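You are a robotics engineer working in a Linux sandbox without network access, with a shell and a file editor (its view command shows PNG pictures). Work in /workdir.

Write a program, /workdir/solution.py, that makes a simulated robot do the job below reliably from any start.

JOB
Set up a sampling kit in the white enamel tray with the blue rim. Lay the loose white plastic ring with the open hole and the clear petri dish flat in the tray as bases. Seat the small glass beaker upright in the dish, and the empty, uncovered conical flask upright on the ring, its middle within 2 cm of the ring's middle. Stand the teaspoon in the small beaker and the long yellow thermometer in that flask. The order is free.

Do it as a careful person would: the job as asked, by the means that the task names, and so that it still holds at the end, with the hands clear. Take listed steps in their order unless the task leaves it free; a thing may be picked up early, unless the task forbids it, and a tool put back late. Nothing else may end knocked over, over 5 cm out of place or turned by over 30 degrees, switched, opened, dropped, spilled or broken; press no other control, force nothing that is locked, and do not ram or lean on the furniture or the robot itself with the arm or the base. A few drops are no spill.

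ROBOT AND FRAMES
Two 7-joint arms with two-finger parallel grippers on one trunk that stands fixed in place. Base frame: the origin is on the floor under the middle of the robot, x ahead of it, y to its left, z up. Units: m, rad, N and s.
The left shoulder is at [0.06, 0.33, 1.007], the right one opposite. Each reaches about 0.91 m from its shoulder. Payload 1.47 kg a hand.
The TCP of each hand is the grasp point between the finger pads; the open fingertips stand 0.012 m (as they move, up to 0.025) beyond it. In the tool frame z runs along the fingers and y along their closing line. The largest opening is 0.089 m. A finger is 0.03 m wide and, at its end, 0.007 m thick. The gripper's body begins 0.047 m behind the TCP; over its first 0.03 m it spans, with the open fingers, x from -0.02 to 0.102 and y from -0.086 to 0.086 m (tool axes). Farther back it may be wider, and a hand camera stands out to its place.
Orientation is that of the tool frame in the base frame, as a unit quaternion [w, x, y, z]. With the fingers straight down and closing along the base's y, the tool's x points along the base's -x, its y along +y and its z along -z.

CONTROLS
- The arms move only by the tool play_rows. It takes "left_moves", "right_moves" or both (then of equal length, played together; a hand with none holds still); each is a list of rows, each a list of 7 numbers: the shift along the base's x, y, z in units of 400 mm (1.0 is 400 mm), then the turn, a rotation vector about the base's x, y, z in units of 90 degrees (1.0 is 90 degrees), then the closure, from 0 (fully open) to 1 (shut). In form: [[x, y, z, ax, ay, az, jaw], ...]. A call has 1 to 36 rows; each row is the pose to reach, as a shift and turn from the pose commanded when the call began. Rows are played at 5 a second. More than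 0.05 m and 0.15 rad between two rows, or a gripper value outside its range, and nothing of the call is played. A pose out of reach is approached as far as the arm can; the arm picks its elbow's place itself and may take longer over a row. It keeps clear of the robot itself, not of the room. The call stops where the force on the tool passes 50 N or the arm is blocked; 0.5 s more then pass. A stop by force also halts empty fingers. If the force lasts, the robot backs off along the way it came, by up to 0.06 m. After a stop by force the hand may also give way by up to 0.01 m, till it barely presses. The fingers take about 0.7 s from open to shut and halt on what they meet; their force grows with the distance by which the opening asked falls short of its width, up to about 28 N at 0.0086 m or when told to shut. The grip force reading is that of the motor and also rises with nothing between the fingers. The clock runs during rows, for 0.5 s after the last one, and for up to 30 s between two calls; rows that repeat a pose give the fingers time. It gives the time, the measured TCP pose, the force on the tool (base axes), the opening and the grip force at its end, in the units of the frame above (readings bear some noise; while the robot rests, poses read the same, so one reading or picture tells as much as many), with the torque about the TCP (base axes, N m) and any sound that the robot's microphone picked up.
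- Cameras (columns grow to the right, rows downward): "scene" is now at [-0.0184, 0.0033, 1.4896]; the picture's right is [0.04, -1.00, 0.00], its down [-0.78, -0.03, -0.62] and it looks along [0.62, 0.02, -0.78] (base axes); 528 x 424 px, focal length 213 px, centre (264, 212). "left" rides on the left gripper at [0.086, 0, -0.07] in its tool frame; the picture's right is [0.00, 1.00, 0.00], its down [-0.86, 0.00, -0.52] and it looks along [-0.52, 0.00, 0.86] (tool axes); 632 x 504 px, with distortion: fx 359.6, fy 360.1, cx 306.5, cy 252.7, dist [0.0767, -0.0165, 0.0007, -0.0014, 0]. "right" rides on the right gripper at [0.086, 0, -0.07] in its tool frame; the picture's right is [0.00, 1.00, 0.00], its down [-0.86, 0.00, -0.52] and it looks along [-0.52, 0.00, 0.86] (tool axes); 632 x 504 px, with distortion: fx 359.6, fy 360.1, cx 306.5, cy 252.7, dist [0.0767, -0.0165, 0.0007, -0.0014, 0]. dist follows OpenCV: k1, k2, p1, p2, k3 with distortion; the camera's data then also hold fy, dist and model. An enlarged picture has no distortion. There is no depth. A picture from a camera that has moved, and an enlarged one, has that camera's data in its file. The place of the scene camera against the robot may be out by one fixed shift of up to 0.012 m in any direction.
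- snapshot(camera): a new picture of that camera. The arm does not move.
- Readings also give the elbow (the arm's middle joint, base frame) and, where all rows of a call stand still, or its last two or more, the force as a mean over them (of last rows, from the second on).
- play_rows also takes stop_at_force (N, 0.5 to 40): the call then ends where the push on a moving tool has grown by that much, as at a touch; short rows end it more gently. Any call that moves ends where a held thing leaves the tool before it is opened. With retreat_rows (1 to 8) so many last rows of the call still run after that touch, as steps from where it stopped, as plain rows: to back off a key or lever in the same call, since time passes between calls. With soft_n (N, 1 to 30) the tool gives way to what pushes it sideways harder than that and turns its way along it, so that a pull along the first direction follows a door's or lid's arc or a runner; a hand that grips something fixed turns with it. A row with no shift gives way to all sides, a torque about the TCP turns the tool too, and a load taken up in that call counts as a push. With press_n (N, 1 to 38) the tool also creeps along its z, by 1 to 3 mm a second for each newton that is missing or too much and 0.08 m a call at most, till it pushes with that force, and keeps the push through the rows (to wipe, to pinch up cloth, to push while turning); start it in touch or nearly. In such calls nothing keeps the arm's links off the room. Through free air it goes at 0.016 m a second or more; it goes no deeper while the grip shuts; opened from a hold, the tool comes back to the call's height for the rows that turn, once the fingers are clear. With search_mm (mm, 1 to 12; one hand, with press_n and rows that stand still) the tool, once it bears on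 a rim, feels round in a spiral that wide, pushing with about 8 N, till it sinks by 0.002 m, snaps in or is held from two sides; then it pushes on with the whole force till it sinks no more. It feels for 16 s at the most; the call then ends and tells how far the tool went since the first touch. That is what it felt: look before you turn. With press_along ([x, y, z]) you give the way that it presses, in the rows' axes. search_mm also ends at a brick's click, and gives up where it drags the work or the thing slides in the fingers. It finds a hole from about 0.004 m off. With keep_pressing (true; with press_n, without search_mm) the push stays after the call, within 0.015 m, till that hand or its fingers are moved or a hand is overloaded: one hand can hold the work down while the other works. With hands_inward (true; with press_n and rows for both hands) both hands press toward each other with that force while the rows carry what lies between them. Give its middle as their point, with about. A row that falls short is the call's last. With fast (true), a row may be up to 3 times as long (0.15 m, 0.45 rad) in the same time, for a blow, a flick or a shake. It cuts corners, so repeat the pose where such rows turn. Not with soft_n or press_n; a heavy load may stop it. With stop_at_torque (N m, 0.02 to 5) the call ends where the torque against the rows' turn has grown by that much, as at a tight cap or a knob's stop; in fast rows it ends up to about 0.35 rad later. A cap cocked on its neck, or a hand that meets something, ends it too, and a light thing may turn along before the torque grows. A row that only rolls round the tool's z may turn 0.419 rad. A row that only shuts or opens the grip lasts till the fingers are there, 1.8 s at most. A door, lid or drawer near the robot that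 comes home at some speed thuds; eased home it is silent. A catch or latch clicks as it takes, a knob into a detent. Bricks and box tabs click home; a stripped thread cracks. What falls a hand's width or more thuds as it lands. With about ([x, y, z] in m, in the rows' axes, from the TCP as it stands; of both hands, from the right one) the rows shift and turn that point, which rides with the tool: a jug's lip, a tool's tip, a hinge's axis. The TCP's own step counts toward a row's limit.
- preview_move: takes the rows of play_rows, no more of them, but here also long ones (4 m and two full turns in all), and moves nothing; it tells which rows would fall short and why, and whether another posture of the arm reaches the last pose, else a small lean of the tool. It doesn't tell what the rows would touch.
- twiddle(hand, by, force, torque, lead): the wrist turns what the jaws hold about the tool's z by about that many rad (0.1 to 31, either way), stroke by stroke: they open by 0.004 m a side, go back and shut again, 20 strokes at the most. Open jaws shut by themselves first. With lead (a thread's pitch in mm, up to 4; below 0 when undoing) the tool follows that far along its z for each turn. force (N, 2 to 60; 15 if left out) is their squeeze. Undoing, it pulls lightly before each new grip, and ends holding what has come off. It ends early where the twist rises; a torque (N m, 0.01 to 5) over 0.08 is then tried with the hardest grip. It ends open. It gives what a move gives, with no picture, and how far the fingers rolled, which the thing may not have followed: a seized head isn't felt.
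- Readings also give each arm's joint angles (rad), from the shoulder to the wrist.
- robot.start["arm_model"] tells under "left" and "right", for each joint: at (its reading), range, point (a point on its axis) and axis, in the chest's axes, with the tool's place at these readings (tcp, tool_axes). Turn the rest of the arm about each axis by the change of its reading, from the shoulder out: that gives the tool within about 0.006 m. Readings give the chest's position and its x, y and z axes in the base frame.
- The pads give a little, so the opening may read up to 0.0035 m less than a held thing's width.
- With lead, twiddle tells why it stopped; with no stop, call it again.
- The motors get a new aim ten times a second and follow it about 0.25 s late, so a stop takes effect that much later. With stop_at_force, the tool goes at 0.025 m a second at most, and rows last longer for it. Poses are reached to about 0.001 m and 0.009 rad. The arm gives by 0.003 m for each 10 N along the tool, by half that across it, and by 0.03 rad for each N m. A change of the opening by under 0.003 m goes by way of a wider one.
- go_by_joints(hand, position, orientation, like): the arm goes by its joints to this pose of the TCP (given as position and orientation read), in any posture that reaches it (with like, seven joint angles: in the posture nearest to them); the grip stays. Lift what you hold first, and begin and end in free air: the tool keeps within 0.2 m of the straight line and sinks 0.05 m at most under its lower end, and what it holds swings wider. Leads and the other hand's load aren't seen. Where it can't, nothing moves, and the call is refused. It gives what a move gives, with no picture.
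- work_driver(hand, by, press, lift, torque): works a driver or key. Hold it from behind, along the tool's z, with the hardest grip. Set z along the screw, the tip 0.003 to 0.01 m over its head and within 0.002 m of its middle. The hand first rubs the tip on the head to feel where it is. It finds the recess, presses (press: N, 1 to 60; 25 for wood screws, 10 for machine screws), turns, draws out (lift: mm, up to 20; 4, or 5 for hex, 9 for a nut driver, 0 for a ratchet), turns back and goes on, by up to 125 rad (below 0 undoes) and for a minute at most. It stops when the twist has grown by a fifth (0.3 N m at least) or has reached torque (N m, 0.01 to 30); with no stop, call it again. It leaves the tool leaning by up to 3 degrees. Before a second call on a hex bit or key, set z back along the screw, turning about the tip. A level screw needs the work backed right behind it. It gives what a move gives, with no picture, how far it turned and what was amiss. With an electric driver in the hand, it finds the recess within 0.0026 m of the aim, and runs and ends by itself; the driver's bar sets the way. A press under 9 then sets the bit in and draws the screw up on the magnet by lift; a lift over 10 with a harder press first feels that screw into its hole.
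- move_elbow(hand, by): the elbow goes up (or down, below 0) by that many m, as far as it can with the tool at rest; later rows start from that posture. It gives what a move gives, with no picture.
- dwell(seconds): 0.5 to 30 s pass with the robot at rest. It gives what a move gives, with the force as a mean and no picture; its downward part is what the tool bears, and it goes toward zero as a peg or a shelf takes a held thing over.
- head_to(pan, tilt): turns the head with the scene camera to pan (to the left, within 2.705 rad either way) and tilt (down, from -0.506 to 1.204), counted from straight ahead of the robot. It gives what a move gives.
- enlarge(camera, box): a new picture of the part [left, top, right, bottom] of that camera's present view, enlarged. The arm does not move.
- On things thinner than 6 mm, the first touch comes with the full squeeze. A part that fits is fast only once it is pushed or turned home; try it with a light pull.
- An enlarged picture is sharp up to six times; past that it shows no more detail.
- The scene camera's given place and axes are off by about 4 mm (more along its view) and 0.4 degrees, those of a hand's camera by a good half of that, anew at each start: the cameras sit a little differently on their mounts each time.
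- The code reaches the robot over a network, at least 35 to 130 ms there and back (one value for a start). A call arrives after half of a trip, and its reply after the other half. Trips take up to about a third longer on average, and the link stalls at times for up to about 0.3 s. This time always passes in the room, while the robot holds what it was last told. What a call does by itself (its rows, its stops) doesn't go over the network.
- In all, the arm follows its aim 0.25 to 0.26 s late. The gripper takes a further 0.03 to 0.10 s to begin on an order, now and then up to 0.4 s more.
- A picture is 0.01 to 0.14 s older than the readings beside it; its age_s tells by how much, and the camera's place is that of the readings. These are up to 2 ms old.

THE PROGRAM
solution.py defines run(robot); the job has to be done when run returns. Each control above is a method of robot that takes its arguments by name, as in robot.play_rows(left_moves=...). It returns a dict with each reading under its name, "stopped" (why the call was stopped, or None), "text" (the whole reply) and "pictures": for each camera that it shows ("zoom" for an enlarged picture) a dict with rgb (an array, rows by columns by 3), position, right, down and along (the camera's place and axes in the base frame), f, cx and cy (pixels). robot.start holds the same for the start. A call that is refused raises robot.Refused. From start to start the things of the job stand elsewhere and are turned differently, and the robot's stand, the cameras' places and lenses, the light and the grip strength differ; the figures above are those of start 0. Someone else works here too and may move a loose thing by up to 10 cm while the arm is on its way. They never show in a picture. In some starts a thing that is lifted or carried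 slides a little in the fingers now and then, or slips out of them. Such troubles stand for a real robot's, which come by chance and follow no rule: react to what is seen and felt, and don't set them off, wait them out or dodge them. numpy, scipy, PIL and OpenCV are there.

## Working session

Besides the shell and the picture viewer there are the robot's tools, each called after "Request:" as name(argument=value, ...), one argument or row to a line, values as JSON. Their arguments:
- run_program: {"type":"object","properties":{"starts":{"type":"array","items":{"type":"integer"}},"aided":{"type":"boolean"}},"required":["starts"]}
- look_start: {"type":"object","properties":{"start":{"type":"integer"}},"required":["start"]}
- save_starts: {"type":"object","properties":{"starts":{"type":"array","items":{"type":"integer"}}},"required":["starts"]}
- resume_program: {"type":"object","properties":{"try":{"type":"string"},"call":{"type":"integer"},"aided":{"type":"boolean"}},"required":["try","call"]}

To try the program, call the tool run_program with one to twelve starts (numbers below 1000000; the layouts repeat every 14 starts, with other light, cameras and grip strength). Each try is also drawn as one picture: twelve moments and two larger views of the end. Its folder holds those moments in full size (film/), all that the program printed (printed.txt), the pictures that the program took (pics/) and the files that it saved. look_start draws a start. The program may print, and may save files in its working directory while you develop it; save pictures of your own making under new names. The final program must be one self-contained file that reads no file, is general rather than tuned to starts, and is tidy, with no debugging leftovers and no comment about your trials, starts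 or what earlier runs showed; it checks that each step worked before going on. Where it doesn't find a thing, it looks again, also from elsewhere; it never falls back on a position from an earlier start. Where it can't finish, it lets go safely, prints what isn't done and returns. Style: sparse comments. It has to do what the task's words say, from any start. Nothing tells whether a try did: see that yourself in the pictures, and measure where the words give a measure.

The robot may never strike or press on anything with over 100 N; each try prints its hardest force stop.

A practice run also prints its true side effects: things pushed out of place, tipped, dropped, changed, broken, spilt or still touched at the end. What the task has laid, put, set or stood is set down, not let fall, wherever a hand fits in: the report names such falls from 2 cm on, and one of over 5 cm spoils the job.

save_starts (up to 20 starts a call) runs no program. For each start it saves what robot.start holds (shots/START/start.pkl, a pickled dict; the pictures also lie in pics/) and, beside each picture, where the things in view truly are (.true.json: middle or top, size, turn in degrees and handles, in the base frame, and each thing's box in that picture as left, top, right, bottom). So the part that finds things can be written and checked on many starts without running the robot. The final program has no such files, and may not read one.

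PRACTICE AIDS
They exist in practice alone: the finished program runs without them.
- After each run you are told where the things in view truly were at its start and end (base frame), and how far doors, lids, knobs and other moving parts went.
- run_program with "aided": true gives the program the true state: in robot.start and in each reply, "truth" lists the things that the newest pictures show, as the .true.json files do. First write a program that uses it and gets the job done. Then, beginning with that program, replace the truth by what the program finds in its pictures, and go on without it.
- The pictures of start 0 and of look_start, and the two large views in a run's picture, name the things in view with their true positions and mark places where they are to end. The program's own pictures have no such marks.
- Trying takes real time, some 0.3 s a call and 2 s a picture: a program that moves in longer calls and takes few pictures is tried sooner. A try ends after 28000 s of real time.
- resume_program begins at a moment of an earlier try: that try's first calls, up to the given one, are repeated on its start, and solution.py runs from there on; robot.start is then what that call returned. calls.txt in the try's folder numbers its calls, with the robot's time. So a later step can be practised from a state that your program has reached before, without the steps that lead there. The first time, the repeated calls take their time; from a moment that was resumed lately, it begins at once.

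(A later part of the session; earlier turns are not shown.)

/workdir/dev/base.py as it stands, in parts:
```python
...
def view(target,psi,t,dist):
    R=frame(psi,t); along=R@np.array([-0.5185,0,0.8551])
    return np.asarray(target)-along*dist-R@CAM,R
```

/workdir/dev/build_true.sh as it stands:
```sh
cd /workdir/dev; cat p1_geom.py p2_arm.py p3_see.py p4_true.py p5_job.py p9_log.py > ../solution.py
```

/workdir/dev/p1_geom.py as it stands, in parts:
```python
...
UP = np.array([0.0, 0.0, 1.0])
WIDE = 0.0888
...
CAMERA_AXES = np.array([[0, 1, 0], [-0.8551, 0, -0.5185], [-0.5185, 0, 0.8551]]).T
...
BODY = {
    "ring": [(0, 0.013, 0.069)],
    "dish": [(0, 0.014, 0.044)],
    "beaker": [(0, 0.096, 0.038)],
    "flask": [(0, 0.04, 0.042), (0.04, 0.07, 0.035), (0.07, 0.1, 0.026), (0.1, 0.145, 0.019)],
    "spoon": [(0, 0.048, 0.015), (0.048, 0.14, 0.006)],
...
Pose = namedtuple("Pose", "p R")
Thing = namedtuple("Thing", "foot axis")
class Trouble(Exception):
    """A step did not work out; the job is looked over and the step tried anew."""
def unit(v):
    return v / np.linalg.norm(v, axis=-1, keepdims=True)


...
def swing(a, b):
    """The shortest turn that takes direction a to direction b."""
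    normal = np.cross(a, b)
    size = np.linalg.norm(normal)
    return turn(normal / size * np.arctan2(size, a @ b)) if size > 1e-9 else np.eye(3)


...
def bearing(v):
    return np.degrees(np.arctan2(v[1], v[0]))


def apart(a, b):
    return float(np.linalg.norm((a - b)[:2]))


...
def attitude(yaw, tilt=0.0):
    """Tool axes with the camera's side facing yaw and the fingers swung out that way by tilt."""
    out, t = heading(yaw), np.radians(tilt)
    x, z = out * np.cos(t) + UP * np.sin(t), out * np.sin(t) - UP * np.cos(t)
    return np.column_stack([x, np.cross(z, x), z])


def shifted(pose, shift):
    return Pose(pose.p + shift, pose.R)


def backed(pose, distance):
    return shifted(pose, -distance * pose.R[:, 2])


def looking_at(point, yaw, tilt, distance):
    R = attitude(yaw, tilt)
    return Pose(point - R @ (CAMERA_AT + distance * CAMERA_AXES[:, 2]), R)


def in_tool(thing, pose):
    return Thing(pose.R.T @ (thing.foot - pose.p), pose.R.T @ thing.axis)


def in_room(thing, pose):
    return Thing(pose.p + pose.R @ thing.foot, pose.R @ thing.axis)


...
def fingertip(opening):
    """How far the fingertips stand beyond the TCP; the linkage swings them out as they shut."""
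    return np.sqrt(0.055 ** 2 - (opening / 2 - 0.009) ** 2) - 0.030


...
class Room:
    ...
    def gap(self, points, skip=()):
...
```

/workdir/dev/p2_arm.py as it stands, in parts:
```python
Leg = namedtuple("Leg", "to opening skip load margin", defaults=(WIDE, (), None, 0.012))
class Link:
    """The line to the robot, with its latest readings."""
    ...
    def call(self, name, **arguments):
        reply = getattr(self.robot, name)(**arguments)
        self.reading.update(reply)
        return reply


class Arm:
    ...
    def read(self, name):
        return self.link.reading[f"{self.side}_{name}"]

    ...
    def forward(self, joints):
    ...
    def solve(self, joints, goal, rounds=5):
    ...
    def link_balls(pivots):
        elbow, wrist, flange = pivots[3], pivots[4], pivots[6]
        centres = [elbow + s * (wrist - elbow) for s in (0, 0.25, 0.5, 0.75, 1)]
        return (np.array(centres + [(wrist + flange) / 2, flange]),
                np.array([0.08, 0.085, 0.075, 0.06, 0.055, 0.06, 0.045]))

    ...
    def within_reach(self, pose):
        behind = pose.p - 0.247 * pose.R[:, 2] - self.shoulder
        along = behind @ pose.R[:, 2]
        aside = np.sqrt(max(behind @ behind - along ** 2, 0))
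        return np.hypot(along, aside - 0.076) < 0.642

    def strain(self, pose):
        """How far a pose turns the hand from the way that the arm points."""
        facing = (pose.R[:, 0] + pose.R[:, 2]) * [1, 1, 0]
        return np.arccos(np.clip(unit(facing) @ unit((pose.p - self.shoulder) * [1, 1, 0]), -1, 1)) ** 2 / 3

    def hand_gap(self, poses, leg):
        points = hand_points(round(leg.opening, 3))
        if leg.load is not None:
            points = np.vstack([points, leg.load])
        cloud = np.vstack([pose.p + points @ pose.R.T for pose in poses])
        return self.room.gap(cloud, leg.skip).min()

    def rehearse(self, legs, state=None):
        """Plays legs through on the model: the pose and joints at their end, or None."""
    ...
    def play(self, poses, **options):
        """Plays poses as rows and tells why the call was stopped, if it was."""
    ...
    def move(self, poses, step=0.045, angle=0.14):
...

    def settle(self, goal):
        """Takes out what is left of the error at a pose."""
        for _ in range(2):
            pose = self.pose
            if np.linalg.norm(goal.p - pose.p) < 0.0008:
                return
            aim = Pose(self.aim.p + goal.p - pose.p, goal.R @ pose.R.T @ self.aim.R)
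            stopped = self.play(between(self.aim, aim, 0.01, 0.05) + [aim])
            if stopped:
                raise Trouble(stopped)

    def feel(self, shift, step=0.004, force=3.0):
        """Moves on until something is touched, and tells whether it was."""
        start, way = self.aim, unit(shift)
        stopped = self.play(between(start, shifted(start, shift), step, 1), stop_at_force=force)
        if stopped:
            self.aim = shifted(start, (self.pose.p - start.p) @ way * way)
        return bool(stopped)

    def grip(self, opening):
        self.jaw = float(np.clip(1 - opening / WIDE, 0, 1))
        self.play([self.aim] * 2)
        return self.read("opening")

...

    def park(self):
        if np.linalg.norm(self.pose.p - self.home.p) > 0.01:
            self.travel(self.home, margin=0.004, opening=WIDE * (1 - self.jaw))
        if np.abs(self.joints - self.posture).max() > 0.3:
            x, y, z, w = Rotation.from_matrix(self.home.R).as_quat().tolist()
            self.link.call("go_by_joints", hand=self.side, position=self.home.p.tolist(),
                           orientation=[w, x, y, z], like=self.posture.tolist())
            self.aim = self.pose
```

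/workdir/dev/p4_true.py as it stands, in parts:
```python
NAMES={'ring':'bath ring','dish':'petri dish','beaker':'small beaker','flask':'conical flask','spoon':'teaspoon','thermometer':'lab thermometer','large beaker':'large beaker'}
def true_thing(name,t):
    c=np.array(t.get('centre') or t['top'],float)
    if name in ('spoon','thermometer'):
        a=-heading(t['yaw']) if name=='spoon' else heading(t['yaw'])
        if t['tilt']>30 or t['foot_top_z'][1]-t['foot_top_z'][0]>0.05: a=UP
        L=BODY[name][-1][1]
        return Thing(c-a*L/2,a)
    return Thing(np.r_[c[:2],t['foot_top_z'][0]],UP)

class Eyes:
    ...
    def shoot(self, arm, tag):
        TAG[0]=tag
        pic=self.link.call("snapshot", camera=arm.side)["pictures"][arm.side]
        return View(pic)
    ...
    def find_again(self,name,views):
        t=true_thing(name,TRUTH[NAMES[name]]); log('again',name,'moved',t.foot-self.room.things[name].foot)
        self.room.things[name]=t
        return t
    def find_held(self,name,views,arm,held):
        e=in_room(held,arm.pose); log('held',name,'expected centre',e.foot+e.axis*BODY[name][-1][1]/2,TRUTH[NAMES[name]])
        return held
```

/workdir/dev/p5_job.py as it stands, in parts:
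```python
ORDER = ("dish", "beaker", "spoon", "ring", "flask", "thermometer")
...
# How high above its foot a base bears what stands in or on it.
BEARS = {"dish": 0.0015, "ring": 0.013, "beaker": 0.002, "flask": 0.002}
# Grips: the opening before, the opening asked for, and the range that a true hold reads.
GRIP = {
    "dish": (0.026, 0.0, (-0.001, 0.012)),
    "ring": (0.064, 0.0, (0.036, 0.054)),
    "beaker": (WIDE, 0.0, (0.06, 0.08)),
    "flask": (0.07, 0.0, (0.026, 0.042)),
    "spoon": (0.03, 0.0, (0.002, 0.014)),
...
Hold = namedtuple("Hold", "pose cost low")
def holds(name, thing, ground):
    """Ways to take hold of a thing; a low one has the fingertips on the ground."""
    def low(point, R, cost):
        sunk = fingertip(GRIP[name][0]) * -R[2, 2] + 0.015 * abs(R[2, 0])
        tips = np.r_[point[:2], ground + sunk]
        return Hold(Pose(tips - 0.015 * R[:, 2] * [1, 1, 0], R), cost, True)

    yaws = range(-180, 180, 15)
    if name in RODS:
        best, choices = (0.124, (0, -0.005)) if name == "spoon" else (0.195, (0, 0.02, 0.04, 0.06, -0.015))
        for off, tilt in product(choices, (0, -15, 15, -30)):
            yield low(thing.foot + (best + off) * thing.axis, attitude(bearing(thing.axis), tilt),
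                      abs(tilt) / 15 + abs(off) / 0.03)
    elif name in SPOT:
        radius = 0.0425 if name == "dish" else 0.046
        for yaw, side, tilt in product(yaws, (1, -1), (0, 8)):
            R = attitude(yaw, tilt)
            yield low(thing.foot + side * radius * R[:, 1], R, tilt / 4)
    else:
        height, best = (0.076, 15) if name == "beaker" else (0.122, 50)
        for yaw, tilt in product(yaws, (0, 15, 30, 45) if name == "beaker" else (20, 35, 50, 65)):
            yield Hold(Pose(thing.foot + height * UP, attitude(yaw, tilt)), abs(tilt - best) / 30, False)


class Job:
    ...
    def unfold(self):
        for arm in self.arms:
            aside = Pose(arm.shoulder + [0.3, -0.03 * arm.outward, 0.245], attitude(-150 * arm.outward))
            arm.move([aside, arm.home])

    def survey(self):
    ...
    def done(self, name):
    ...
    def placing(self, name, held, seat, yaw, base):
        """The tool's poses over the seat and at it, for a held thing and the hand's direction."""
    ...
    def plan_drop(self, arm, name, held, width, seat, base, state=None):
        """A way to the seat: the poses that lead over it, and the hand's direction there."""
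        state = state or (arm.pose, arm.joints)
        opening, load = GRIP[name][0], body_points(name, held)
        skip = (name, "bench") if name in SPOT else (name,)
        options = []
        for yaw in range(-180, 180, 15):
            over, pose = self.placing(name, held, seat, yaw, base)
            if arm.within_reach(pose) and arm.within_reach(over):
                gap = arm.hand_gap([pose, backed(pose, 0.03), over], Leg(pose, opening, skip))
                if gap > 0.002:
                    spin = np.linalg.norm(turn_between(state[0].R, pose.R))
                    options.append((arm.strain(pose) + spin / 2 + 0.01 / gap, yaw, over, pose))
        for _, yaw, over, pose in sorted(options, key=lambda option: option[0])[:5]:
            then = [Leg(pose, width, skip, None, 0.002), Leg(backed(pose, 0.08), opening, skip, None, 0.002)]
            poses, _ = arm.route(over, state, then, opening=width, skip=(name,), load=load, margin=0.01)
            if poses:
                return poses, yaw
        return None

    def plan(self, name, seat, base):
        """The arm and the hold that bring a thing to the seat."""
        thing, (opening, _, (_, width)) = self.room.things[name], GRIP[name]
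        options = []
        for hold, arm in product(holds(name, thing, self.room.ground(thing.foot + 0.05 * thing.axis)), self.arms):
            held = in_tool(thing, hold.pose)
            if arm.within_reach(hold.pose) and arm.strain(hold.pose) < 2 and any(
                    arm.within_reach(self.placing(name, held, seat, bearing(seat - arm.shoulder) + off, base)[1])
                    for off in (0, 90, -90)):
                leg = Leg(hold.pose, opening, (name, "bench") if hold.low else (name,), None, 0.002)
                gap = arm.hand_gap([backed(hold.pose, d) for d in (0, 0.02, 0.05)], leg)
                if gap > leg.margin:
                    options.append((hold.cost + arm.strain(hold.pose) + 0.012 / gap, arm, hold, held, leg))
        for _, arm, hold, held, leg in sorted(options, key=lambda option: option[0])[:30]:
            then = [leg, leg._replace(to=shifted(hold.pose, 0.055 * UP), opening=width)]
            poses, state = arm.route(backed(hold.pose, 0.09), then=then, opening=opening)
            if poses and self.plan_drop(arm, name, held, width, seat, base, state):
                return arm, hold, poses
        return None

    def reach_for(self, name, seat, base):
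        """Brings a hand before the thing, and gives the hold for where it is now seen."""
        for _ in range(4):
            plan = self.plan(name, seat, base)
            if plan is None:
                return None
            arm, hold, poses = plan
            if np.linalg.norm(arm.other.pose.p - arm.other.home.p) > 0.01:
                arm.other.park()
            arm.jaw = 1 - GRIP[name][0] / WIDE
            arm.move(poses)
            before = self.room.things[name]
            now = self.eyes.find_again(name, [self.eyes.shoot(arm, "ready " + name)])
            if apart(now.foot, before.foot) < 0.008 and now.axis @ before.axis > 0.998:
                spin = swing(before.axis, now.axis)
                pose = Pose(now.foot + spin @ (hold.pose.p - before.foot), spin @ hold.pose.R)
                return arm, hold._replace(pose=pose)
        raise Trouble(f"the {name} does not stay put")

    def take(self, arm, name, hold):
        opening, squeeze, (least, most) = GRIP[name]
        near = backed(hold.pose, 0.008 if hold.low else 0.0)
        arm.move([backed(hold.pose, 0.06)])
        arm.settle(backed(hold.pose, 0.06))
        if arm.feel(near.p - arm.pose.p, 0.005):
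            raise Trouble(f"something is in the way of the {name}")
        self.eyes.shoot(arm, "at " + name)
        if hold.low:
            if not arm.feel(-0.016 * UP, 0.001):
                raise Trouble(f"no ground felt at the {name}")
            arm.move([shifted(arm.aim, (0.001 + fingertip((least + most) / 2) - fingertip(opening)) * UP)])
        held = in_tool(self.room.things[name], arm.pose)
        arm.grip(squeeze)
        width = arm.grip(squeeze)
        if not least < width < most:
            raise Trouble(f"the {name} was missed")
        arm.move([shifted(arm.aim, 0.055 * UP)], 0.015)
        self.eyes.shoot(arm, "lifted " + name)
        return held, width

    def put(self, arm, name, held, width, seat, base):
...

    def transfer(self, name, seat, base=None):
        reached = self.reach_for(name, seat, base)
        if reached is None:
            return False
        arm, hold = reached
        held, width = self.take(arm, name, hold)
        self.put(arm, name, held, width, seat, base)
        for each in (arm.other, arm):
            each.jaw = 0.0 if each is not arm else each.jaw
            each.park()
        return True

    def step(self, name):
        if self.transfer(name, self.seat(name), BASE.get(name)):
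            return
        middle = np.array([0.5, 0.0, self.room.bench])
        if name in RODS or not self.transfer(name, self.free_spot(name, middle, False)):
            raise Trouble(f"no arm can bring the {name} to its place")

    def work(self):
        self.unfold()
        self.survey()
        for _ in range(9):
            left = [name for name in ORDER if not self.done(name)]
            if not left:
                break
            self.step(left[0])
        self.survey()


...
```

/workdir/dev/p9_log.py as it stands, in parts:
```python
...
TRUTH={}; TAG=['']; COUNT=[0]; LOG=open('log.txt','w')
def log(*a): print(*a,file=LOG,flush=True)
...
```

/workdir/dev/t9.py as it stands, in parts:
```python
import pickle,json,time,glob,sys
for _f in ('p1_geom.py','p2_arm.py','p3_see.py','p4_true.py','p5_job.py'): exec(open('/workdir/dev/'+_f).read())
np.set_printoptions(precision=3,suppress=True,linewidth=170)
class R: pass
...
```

View /workdir/pics/a.png

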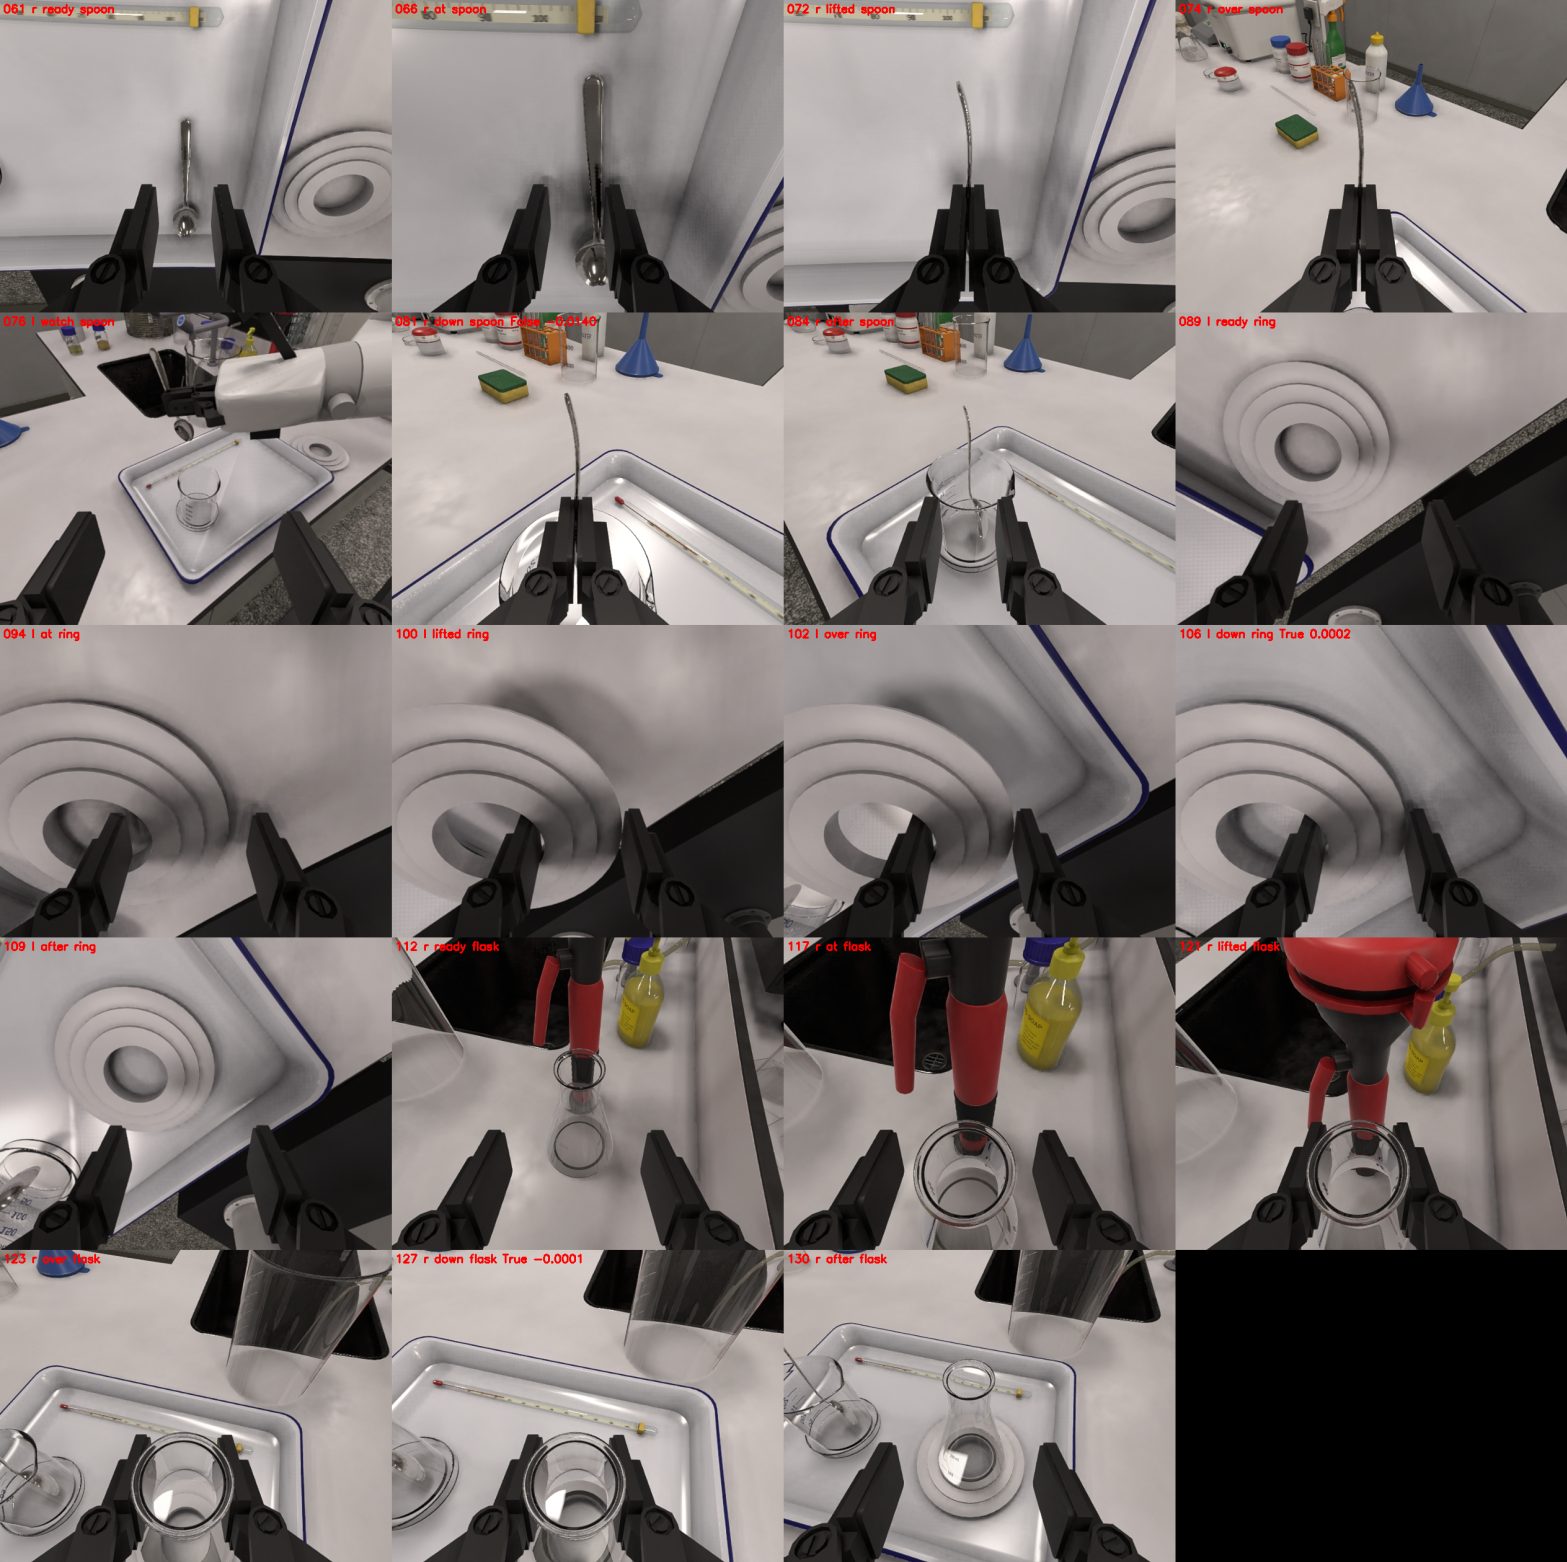

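```bash
cd /workdir/dev; python - <<'E'
s=open('p2_arm.py').read()
a=s.index("    def strain(self"); b=s.index("    def hand_gap(self")
s=s[:a]+'''    def strain(self, pose):
        """How far a pose takes the arm from an easy posture."""
        facing = unit((pose.R[:, 0] + pose.R[:, 2]) * [1, 1, 0])
        twist = np.arccos(np.clip(facing @ unit((pose.p - self.shoulder) * [1, 1, 0]), -1, 1))
        if twist > 2.5:
            return np.inf
        joints = self.solve(self.posture, pose, 10)[0]
        beyond = np.array([0.55 - joints[5], joints[3] - 2.4, 0.9 - joints[3], abs(joints[4]) - 1.2])
        return twist ** 2 / 3 + np.maximum(beyond, 0) @ [1.5, 3, 1.5, 0.5]

'''+s[b:]
a=s.index("    def settle(self"); b=s.index("    def feel(self")
s=s[:a]+s[b:]
a=s.index("    def park(self")
s=s[:a]+'''    def swings_clear(self, joints):
        """Whether the arm can go by its joints from these to its resting posture."""
        for part in np.linspace(0.05, 1, 25):
            pose, pivots, _ = self.forward(joints + part * (self.posture - joints))
            centres, radii = self.link_balls(pivots)
            if min(self.hand_gap([pose], Leg(pose)), (self.room.gap(centres) - radii).min()) < 0.03:
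                return False
        return True

    def park(self):
        if np.linalg.norm(self.pose.p - self.home.p) > 0.01:
            leg = {"margin": 0.002, "opening": WIDE * (1 - self.jaw)}
            poses, _ = self.route(self.home, **leg)
            for back, rise in product((0, 0.05), (0, 0.06, 0.12, 0.2)):
                if poses is None:
                    pose = shifted(backed(self.pose, back), rise * UP)
                    end = self.rehearse([Leg(pose, **leg)])
                    poses = [pose] if end and self.swings_clear(end[1]) else None
            if poses is None:
                raise Trouble(f"no clear way back for the {self.side} arm")
            self.move(poses)
        if np.abs(self.joints - self.posture).max() > 0.3 or apart(self.pose.p, self.home.p) > 0.01:
            x, y, z, w = Rotation.from_matrix(self.home.R).as_quat().tolist()
            self.link.call("go_by_joints", hand=self.side, position=self.home.p.tolist(),
                           orientation=[w, x, y, z], like=self.posture.tolist())
            self.aim = self.pose
'''
open('p2_arm.py','w').write(s)

s=open('p5_job.py').read()
s=s.replace('BEARS = {"dish": 0.0015,','BEARS = {"dish": 0.004,')
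s=s.replace('''        height, best = (0.076, 15) if name == "beaker" else (0.122, 50)
        for yaw, tilt in product(yaws, (0, 15, 30, 45) if name == "beaker" else (20, 35, 50, 65)):
            yield Hold(Pose(thing.foot + height * UP, attitude(yaw, tilt)), abs(tilt - best) / 30, False)
''','''        height, best = (0.076, 15) if name == "beaker" else (0.122, 30)
        for yaw, tilt in product(yaws, range(0, best + 40, 15)):
            yield Hold(Pose(thing.foot + height * UP, attitude(yaw, tilt)), abs(tilt - best) / 40, False)
''')
s=s.replace("options.append((arm.strain(pose) + spin / 2 + 0.01 / gap, yaw, over, pose))","options.append((arm.strain(pose) + spin / 4 + 0.01 / gap, yaw, over, pose))")
s=s.replace('''            if arm.within_reach(hold.pose) and arm.strain(hold.pose) < 2 and any(
                    arm.within_reach(self.placing(name, held, seat, bearing(seat - arm.shoulder) + off, base)[1])
                    for off in (0, 90, -90)):
''','''            if not arm.within_reach(hold.pose):
                continue
            ends = [self.placing(name, held, seat, bearing(seat - arm.shoulder) + off, base)[1] for off in (0, 90, -90)]
            ends = [pose for pose in ends if arm.within_reach(pose)]
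            if ends:
''')
s=s.replace("options.append((hold.cost + arm.strain(hold.pose) + 0.012 / gap, arm, hold, held, leg))","options.append((hold.cost + arm.strain(hold.pose) + min(map(arm.strain, ends)) + 0.012 / gap, arm, hold, held, leg))")
a=s.index("    def reach_for(self"); b=s.index("    def transfer(self")
s=s[:a]+'''    def reach_for(self, name, seat, base):
        """Brings a hand's fingers round the thing where it is now seen to be."""
        for _ in range(6):
            plan = self.plan(name, seat, base)
            if plan is None:
                return None
            arm, hold, poses = plan
            arm.other.park()
            arm.jaw = 1 - GRIP[name][0] / WIDE
            arm.move(poses)
            before = self.room.things[name]
            now = self.eyes.find_again(name, [self.eyes.shoot(arm, "ready " + name)])
            if apart(now.foot, before.foot) > 0.008 or now.axis @ before.axis < 0.998:
                continue
            spin = swing(before.axis, now.axis)
            pose = Pose(now.foot + spin @ (hold.pose.p - before.foot), spin @ hold.pose.R)
            arm.move([backed(pose, 0.075)])
            blocked = arm.feel((0.069 if hold.low else 0.075) * pose.R[:, 2], 0.005)
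            if not blocked and self.eyes.still_there(name, [self.eyes.shoot(arm, "at " + name)]):
                return arm, hold
            arm.move([backed(pose, 0.11)], 0.015)
            self.eyes.find_again(name, [self.eyes.shoot(arm, "again " + name)])
        raise Trouble(f"the {name} does not stay put")

    def take(self, arm, name, hold):
        opening, squeeze, (least, most) = GRIP[name]
        if hold.low:
            if not arm.feel(-0.014 * UP, 0.001):
                raise Trouble(f"no ground felt at the {name}")
            spare = 0.0025 if name == "dish" else 0.001
            arm.move([shifted(arm.aim, (spare + fingertip((least + most) / 2) - fingertip(opening)) * UP)])
        held = in_tool(self.room.things[name], arm.pose)
        width = arm.grip(squeeze)
        if not least < width < most:
            raise Trouble(f"the {name} was missed")
        arm.move([shifted(arm.aim, 0.055 * UP)], 0.015)
        self.eyes.shoot(arm, "lifted " + name)
        return held, width

    def put(self, arm, name, held, width, seat, base):
        drop = self.plan_drop(arm, name, held, width, seat, base)
        if drop is None:
            raise Trouble(f"no way on with the {name}")
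        poses, yaw = drop
        arm.move(poses, 0.03, 0.1)
        views = [self.eyes.shoot(arm, "over " + name)]
        if arm.read("opening") < min(0.002, width - 0.002) or abs(arm.read("opening") - width) > 0.02:
            raise Trouble(f"the {name} slipped")
        self.room.things[name] = in_room(held, arm.pose)
        if base:
            views += self.watch(arm.other, self.room.things[name].foot, name)
        held = self.eyes.find_held(name, views, arm, held)
        if base:
            self.eyes.find_again(base, views)
            seat = self.seat(name)
        over, pose = self.placing(name, held, seat, yaw, base)
        arm.move([over])
        down = unit(pose.p - over.p)
        touched = arm.feel(pose.p - over.p - 0.008 * down, 0.004, 2.0) or arm.feel(0.022 * down, 0.001, 2.0)
        short = (pose.p - arm.pose.p) @ down
        self.eyes.shoot(arm, f"down {name} {touched} {short:.4f}")
        self.room.things[name] = in_room(held, arm.pose)
        arm.grip(GRIP[name][0])
        arm.move([backed(arm.aim, 0.09)], 0.012)
        self.eyes.find_again(name, [self.eyes.shoot(arm, "after " + name)])
        if base:
            self.eyes.shoot(arm.other, "afterwatch " + name)

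    def watch(self, arm, point, name):
        """Pictures of a point by the free hand, from two sides."""
        views, sideways = [], arm.other.pose.R[:, 1]
        poses = [looking_at(point, yaw, tilt, distance)
                 for yaw, tilt, distance in product(range(-105, 120, 15), (60, 75), (0.27, 0.34))]
        poses = [pose for pose in poses if arm.within_reach(pose)]
        ways = [pose.R @ CAMERA_AXES[:, 2] for pose in poses]
        costs = [arm.strain(pose) / 2 - 2 * abs(way @ sideways) + np.linalg.norm(pose.p - point)
                 for pose, way in zip(poses, ways)]
        for i in np.argsort(costs):
            if all(ways[i] @ view.axes[:, 2] < 0.91 for view in views):
                route, _ = arm.route(poses[i], margin=0.025)
                if route:
                    arm.move(route)
                    views.append(self.eyes.shoot(arm, "watch " + name))
                    if len(views) == 2:
                        break
        return views

'''+s[b:]
s=s.replace('''        for each in (arm.other, arm):
            each.jaw = 0.0 if each is not arm else each.jaw
            each.park()
''','''        arm.other.park()
        arm.park()
''')
a=s.index("    def work(self")
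s=s[:a]+'''    def recover(self):
        for arm in self.arms:
            if apart(arm.pose.p, arm.home.p) > 0.01:
                self.eyes.shoot(arm, "trouble")
                arm.grip(max(0.03, min(WIDE, arm.read("opening") + 0.02)))
                arm.move([shifted(arm.aim, 0.06 * UP)], 0.02)
        for arm in self.arms:
            arm.park()
            arm.grip(WIDE)

    def work(self):
        self.unfold()
        self.survey()
        troubles = 0
        for _ in range(12):
            left = [name for name in ORDER if not self.done(name)]
            if not left or troubles > 2:
                break
            try:
                self.step(left[0])
            except Trouble as trouble:
                log("TROUBLE", trouble)
                print("TROUBLE", trouble)
                troubles += 1
                self.recover()
                self.survey()
        for arm in self.arms:
            arm.grip(WIDE)
        self.survey()


def run(robot):
    Job(Link(robot)).work()
'''
open('p5_job.py','w').write(s)
s=open('p2_arm.py').read()
s=s.replace("self.play([self.aim] * 2)","self.play([self.aim] * 3)")
open('p2_arm.py','w').write(s)
s=open('p4_true.py').read()
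s=s.replace('''        return held
''','''        t=TRUTH[NAMES[name]]; d=np.array(t['centre'])-(e.foot+e.axis*BODY[name][-1][1]/2)
        return in_tool(Thing(e.foot+d,e.axis),arm.pose) if name not in ('dish','ring') else held
    def still_there(self,name,views):
        return apart(true_thing(name,TRUTH[NAMES[name]]).foot,self.room.things[name].foot)<0.004
''')
s=s.replace("if t['tilt']>30 or t['foot_top_z'][1]-t['foot_top_z'][0]>0.05: a=UP","if t['foot_top_z'][1]-t['foot_top_z'][0]>0.09: a=UP")
open('p4_true.py','w').write(s)
E
sh build_true.sh; (timeout 570 python t9.py 0 1 2 3 4 5 6 > o1.txt 2>&1 & timeout 570 python t9.py 7 8 9 10 11 12 13 > o2.txt 2>&1; wait); cat o1.txt o2.txt
```

```text
0:  | dish l y-15 t0>0 n1 | beake l y-60 t15>-60 n1 | spoon l y0 t0>-75 n3 z+0.14 | ring l y-45 t0>-45 n1 | flask l y15 t60>45 n1 | therm l y-90 t0>-90 n2 z+0.05 9s
1:  | dish l y0 t8>0 n1 | beake l y-75 t15>-15 n1 | spoon l y-0 t0>75 n3 z+0.14 | ring l y-45 t0>-45 n1 | flask r y-15 t30>30 n1 | therm l y-90 t0>-75 n2 z+0.05 9s
2:  | dish l y-15 t0>-15 n1 | beake l y-60 t15>-60 n1 | spoon l y-0 t0>75 n3 z+0.14 | ring l y-60 t0>-45 n1 | flask r y-15 t30>30 n1 | therm l y-90 t0>-90 n2 z+0.05 11s
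3:  | dish l y-30 t0>-15 n1 | beake l y-75 t15>-15 n1 | spoon l y-0 t0>-60 n3 z+0.14 | ring l y-15 t0>-30 n1 | flask r y-15 t30>30 n3 z+0.07 | therm l y-90 t0>-75 n2 z+0.05 8s
4:  | dish r y-15 t0>30 n1 | beake l y-75 t15>-75 n1 | spoon l y-0 t0>-90 n3 z+0.14 | ring l y-60 t0>-45 n1 | flask l y-60 t30>-75 n1 | therm l y-90 t0>-105 n2 z+0.05 11s
5:  | dish l y-60 t0>-15 n1 | beake l y-90 t15>-60 n1 | spoon l y-0 t0>-75 n3 z+0.14 | ring r y30 t0>60 n1 | flask r y0 t30>30 n1 | therm l y-90 t0>-90 n2 z+0.05 10s
6:  | dish l y-60 t0>0 n1 | beake l y-90 t15>-45 n1 | spoon l y0 t0>-60 n3 z+0.14 | ring l y-45 t0>-45 n1 | flask r y-45 t30>30 n1 | therm l y-90 t0>60 n2 z+0.17 9s
7:  | dish l y-30 t0>-15 n1 | beake l y-60 t15>-60 n1 | spoon l y-0 t0>75 n3 z+0.14 | ring l y-60 t0>-45 n1 | flask r y-15 t30>30 n1 | therm l y-90 t0>-90 n2 z+0.05 10s
8:  | dish l y-30 t0>0 n1 | beake l y-75 t15>-75 n1 | spoon l y-0 t0>-75 n3 z+0.14 | ring l y-60 t0>-45 n1 | flask r y-15 t30>30 n3 z+0.01 | therm l y-90 t0>-90 n2 z+0.05 9s
9:  | dish l y-45 t0>-15 n1 | beake l y-90 t15>-15 n1 | spoon l y-0 t0>-60 n3 z+0.14 | ring l y-45 t0>-45 n1 | flask r y0 t30>30 n1 | therm l y-90 t0>-75 n2 z+0.05 10s
10:  | dish l y-45 t0>-45 n1 | beake l y-90 t15>-75 n1 | spoon l y-0 t0>-75 n3 z+0.14 | ring l y-45 t0>-45 n1 | flask r y-60 t30>30 n1 | therm l y-90 t0>-90 n2 z+0.05 9s
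11:  | dish l y-75 t0>0 n1 | beake r y75 t15>75 n1 | spoon l y-0 t0>75 n3 z+0.14 | ring l y-60 t0>-45 n1 | flask r y-15 t30>15 n1 | therm l y-90 t0>-105 n2 z+0.05 11s
12:  | dish l y-15 t0>0 n1 | beake l y-75 t15>-60 n1 | spoon l y-0 t0>-75 n3 z+0.14 | ring l y-45 t0>-45 n1 | flask r y45 t30>45 n1 | therm l y-90 t0>-90 n2 z+0.05 9s
13:  | dish l y-15 t0>0 n1 | beake l y-90 t15>-30 n1 | spoon l y-0 t0>75 n3 z+0.14 | ring r y30 t0>60 n1 | flask r y-15 t30>30 n1 | therm l y-90 t0>-75 n2 z+0.05 8s
```

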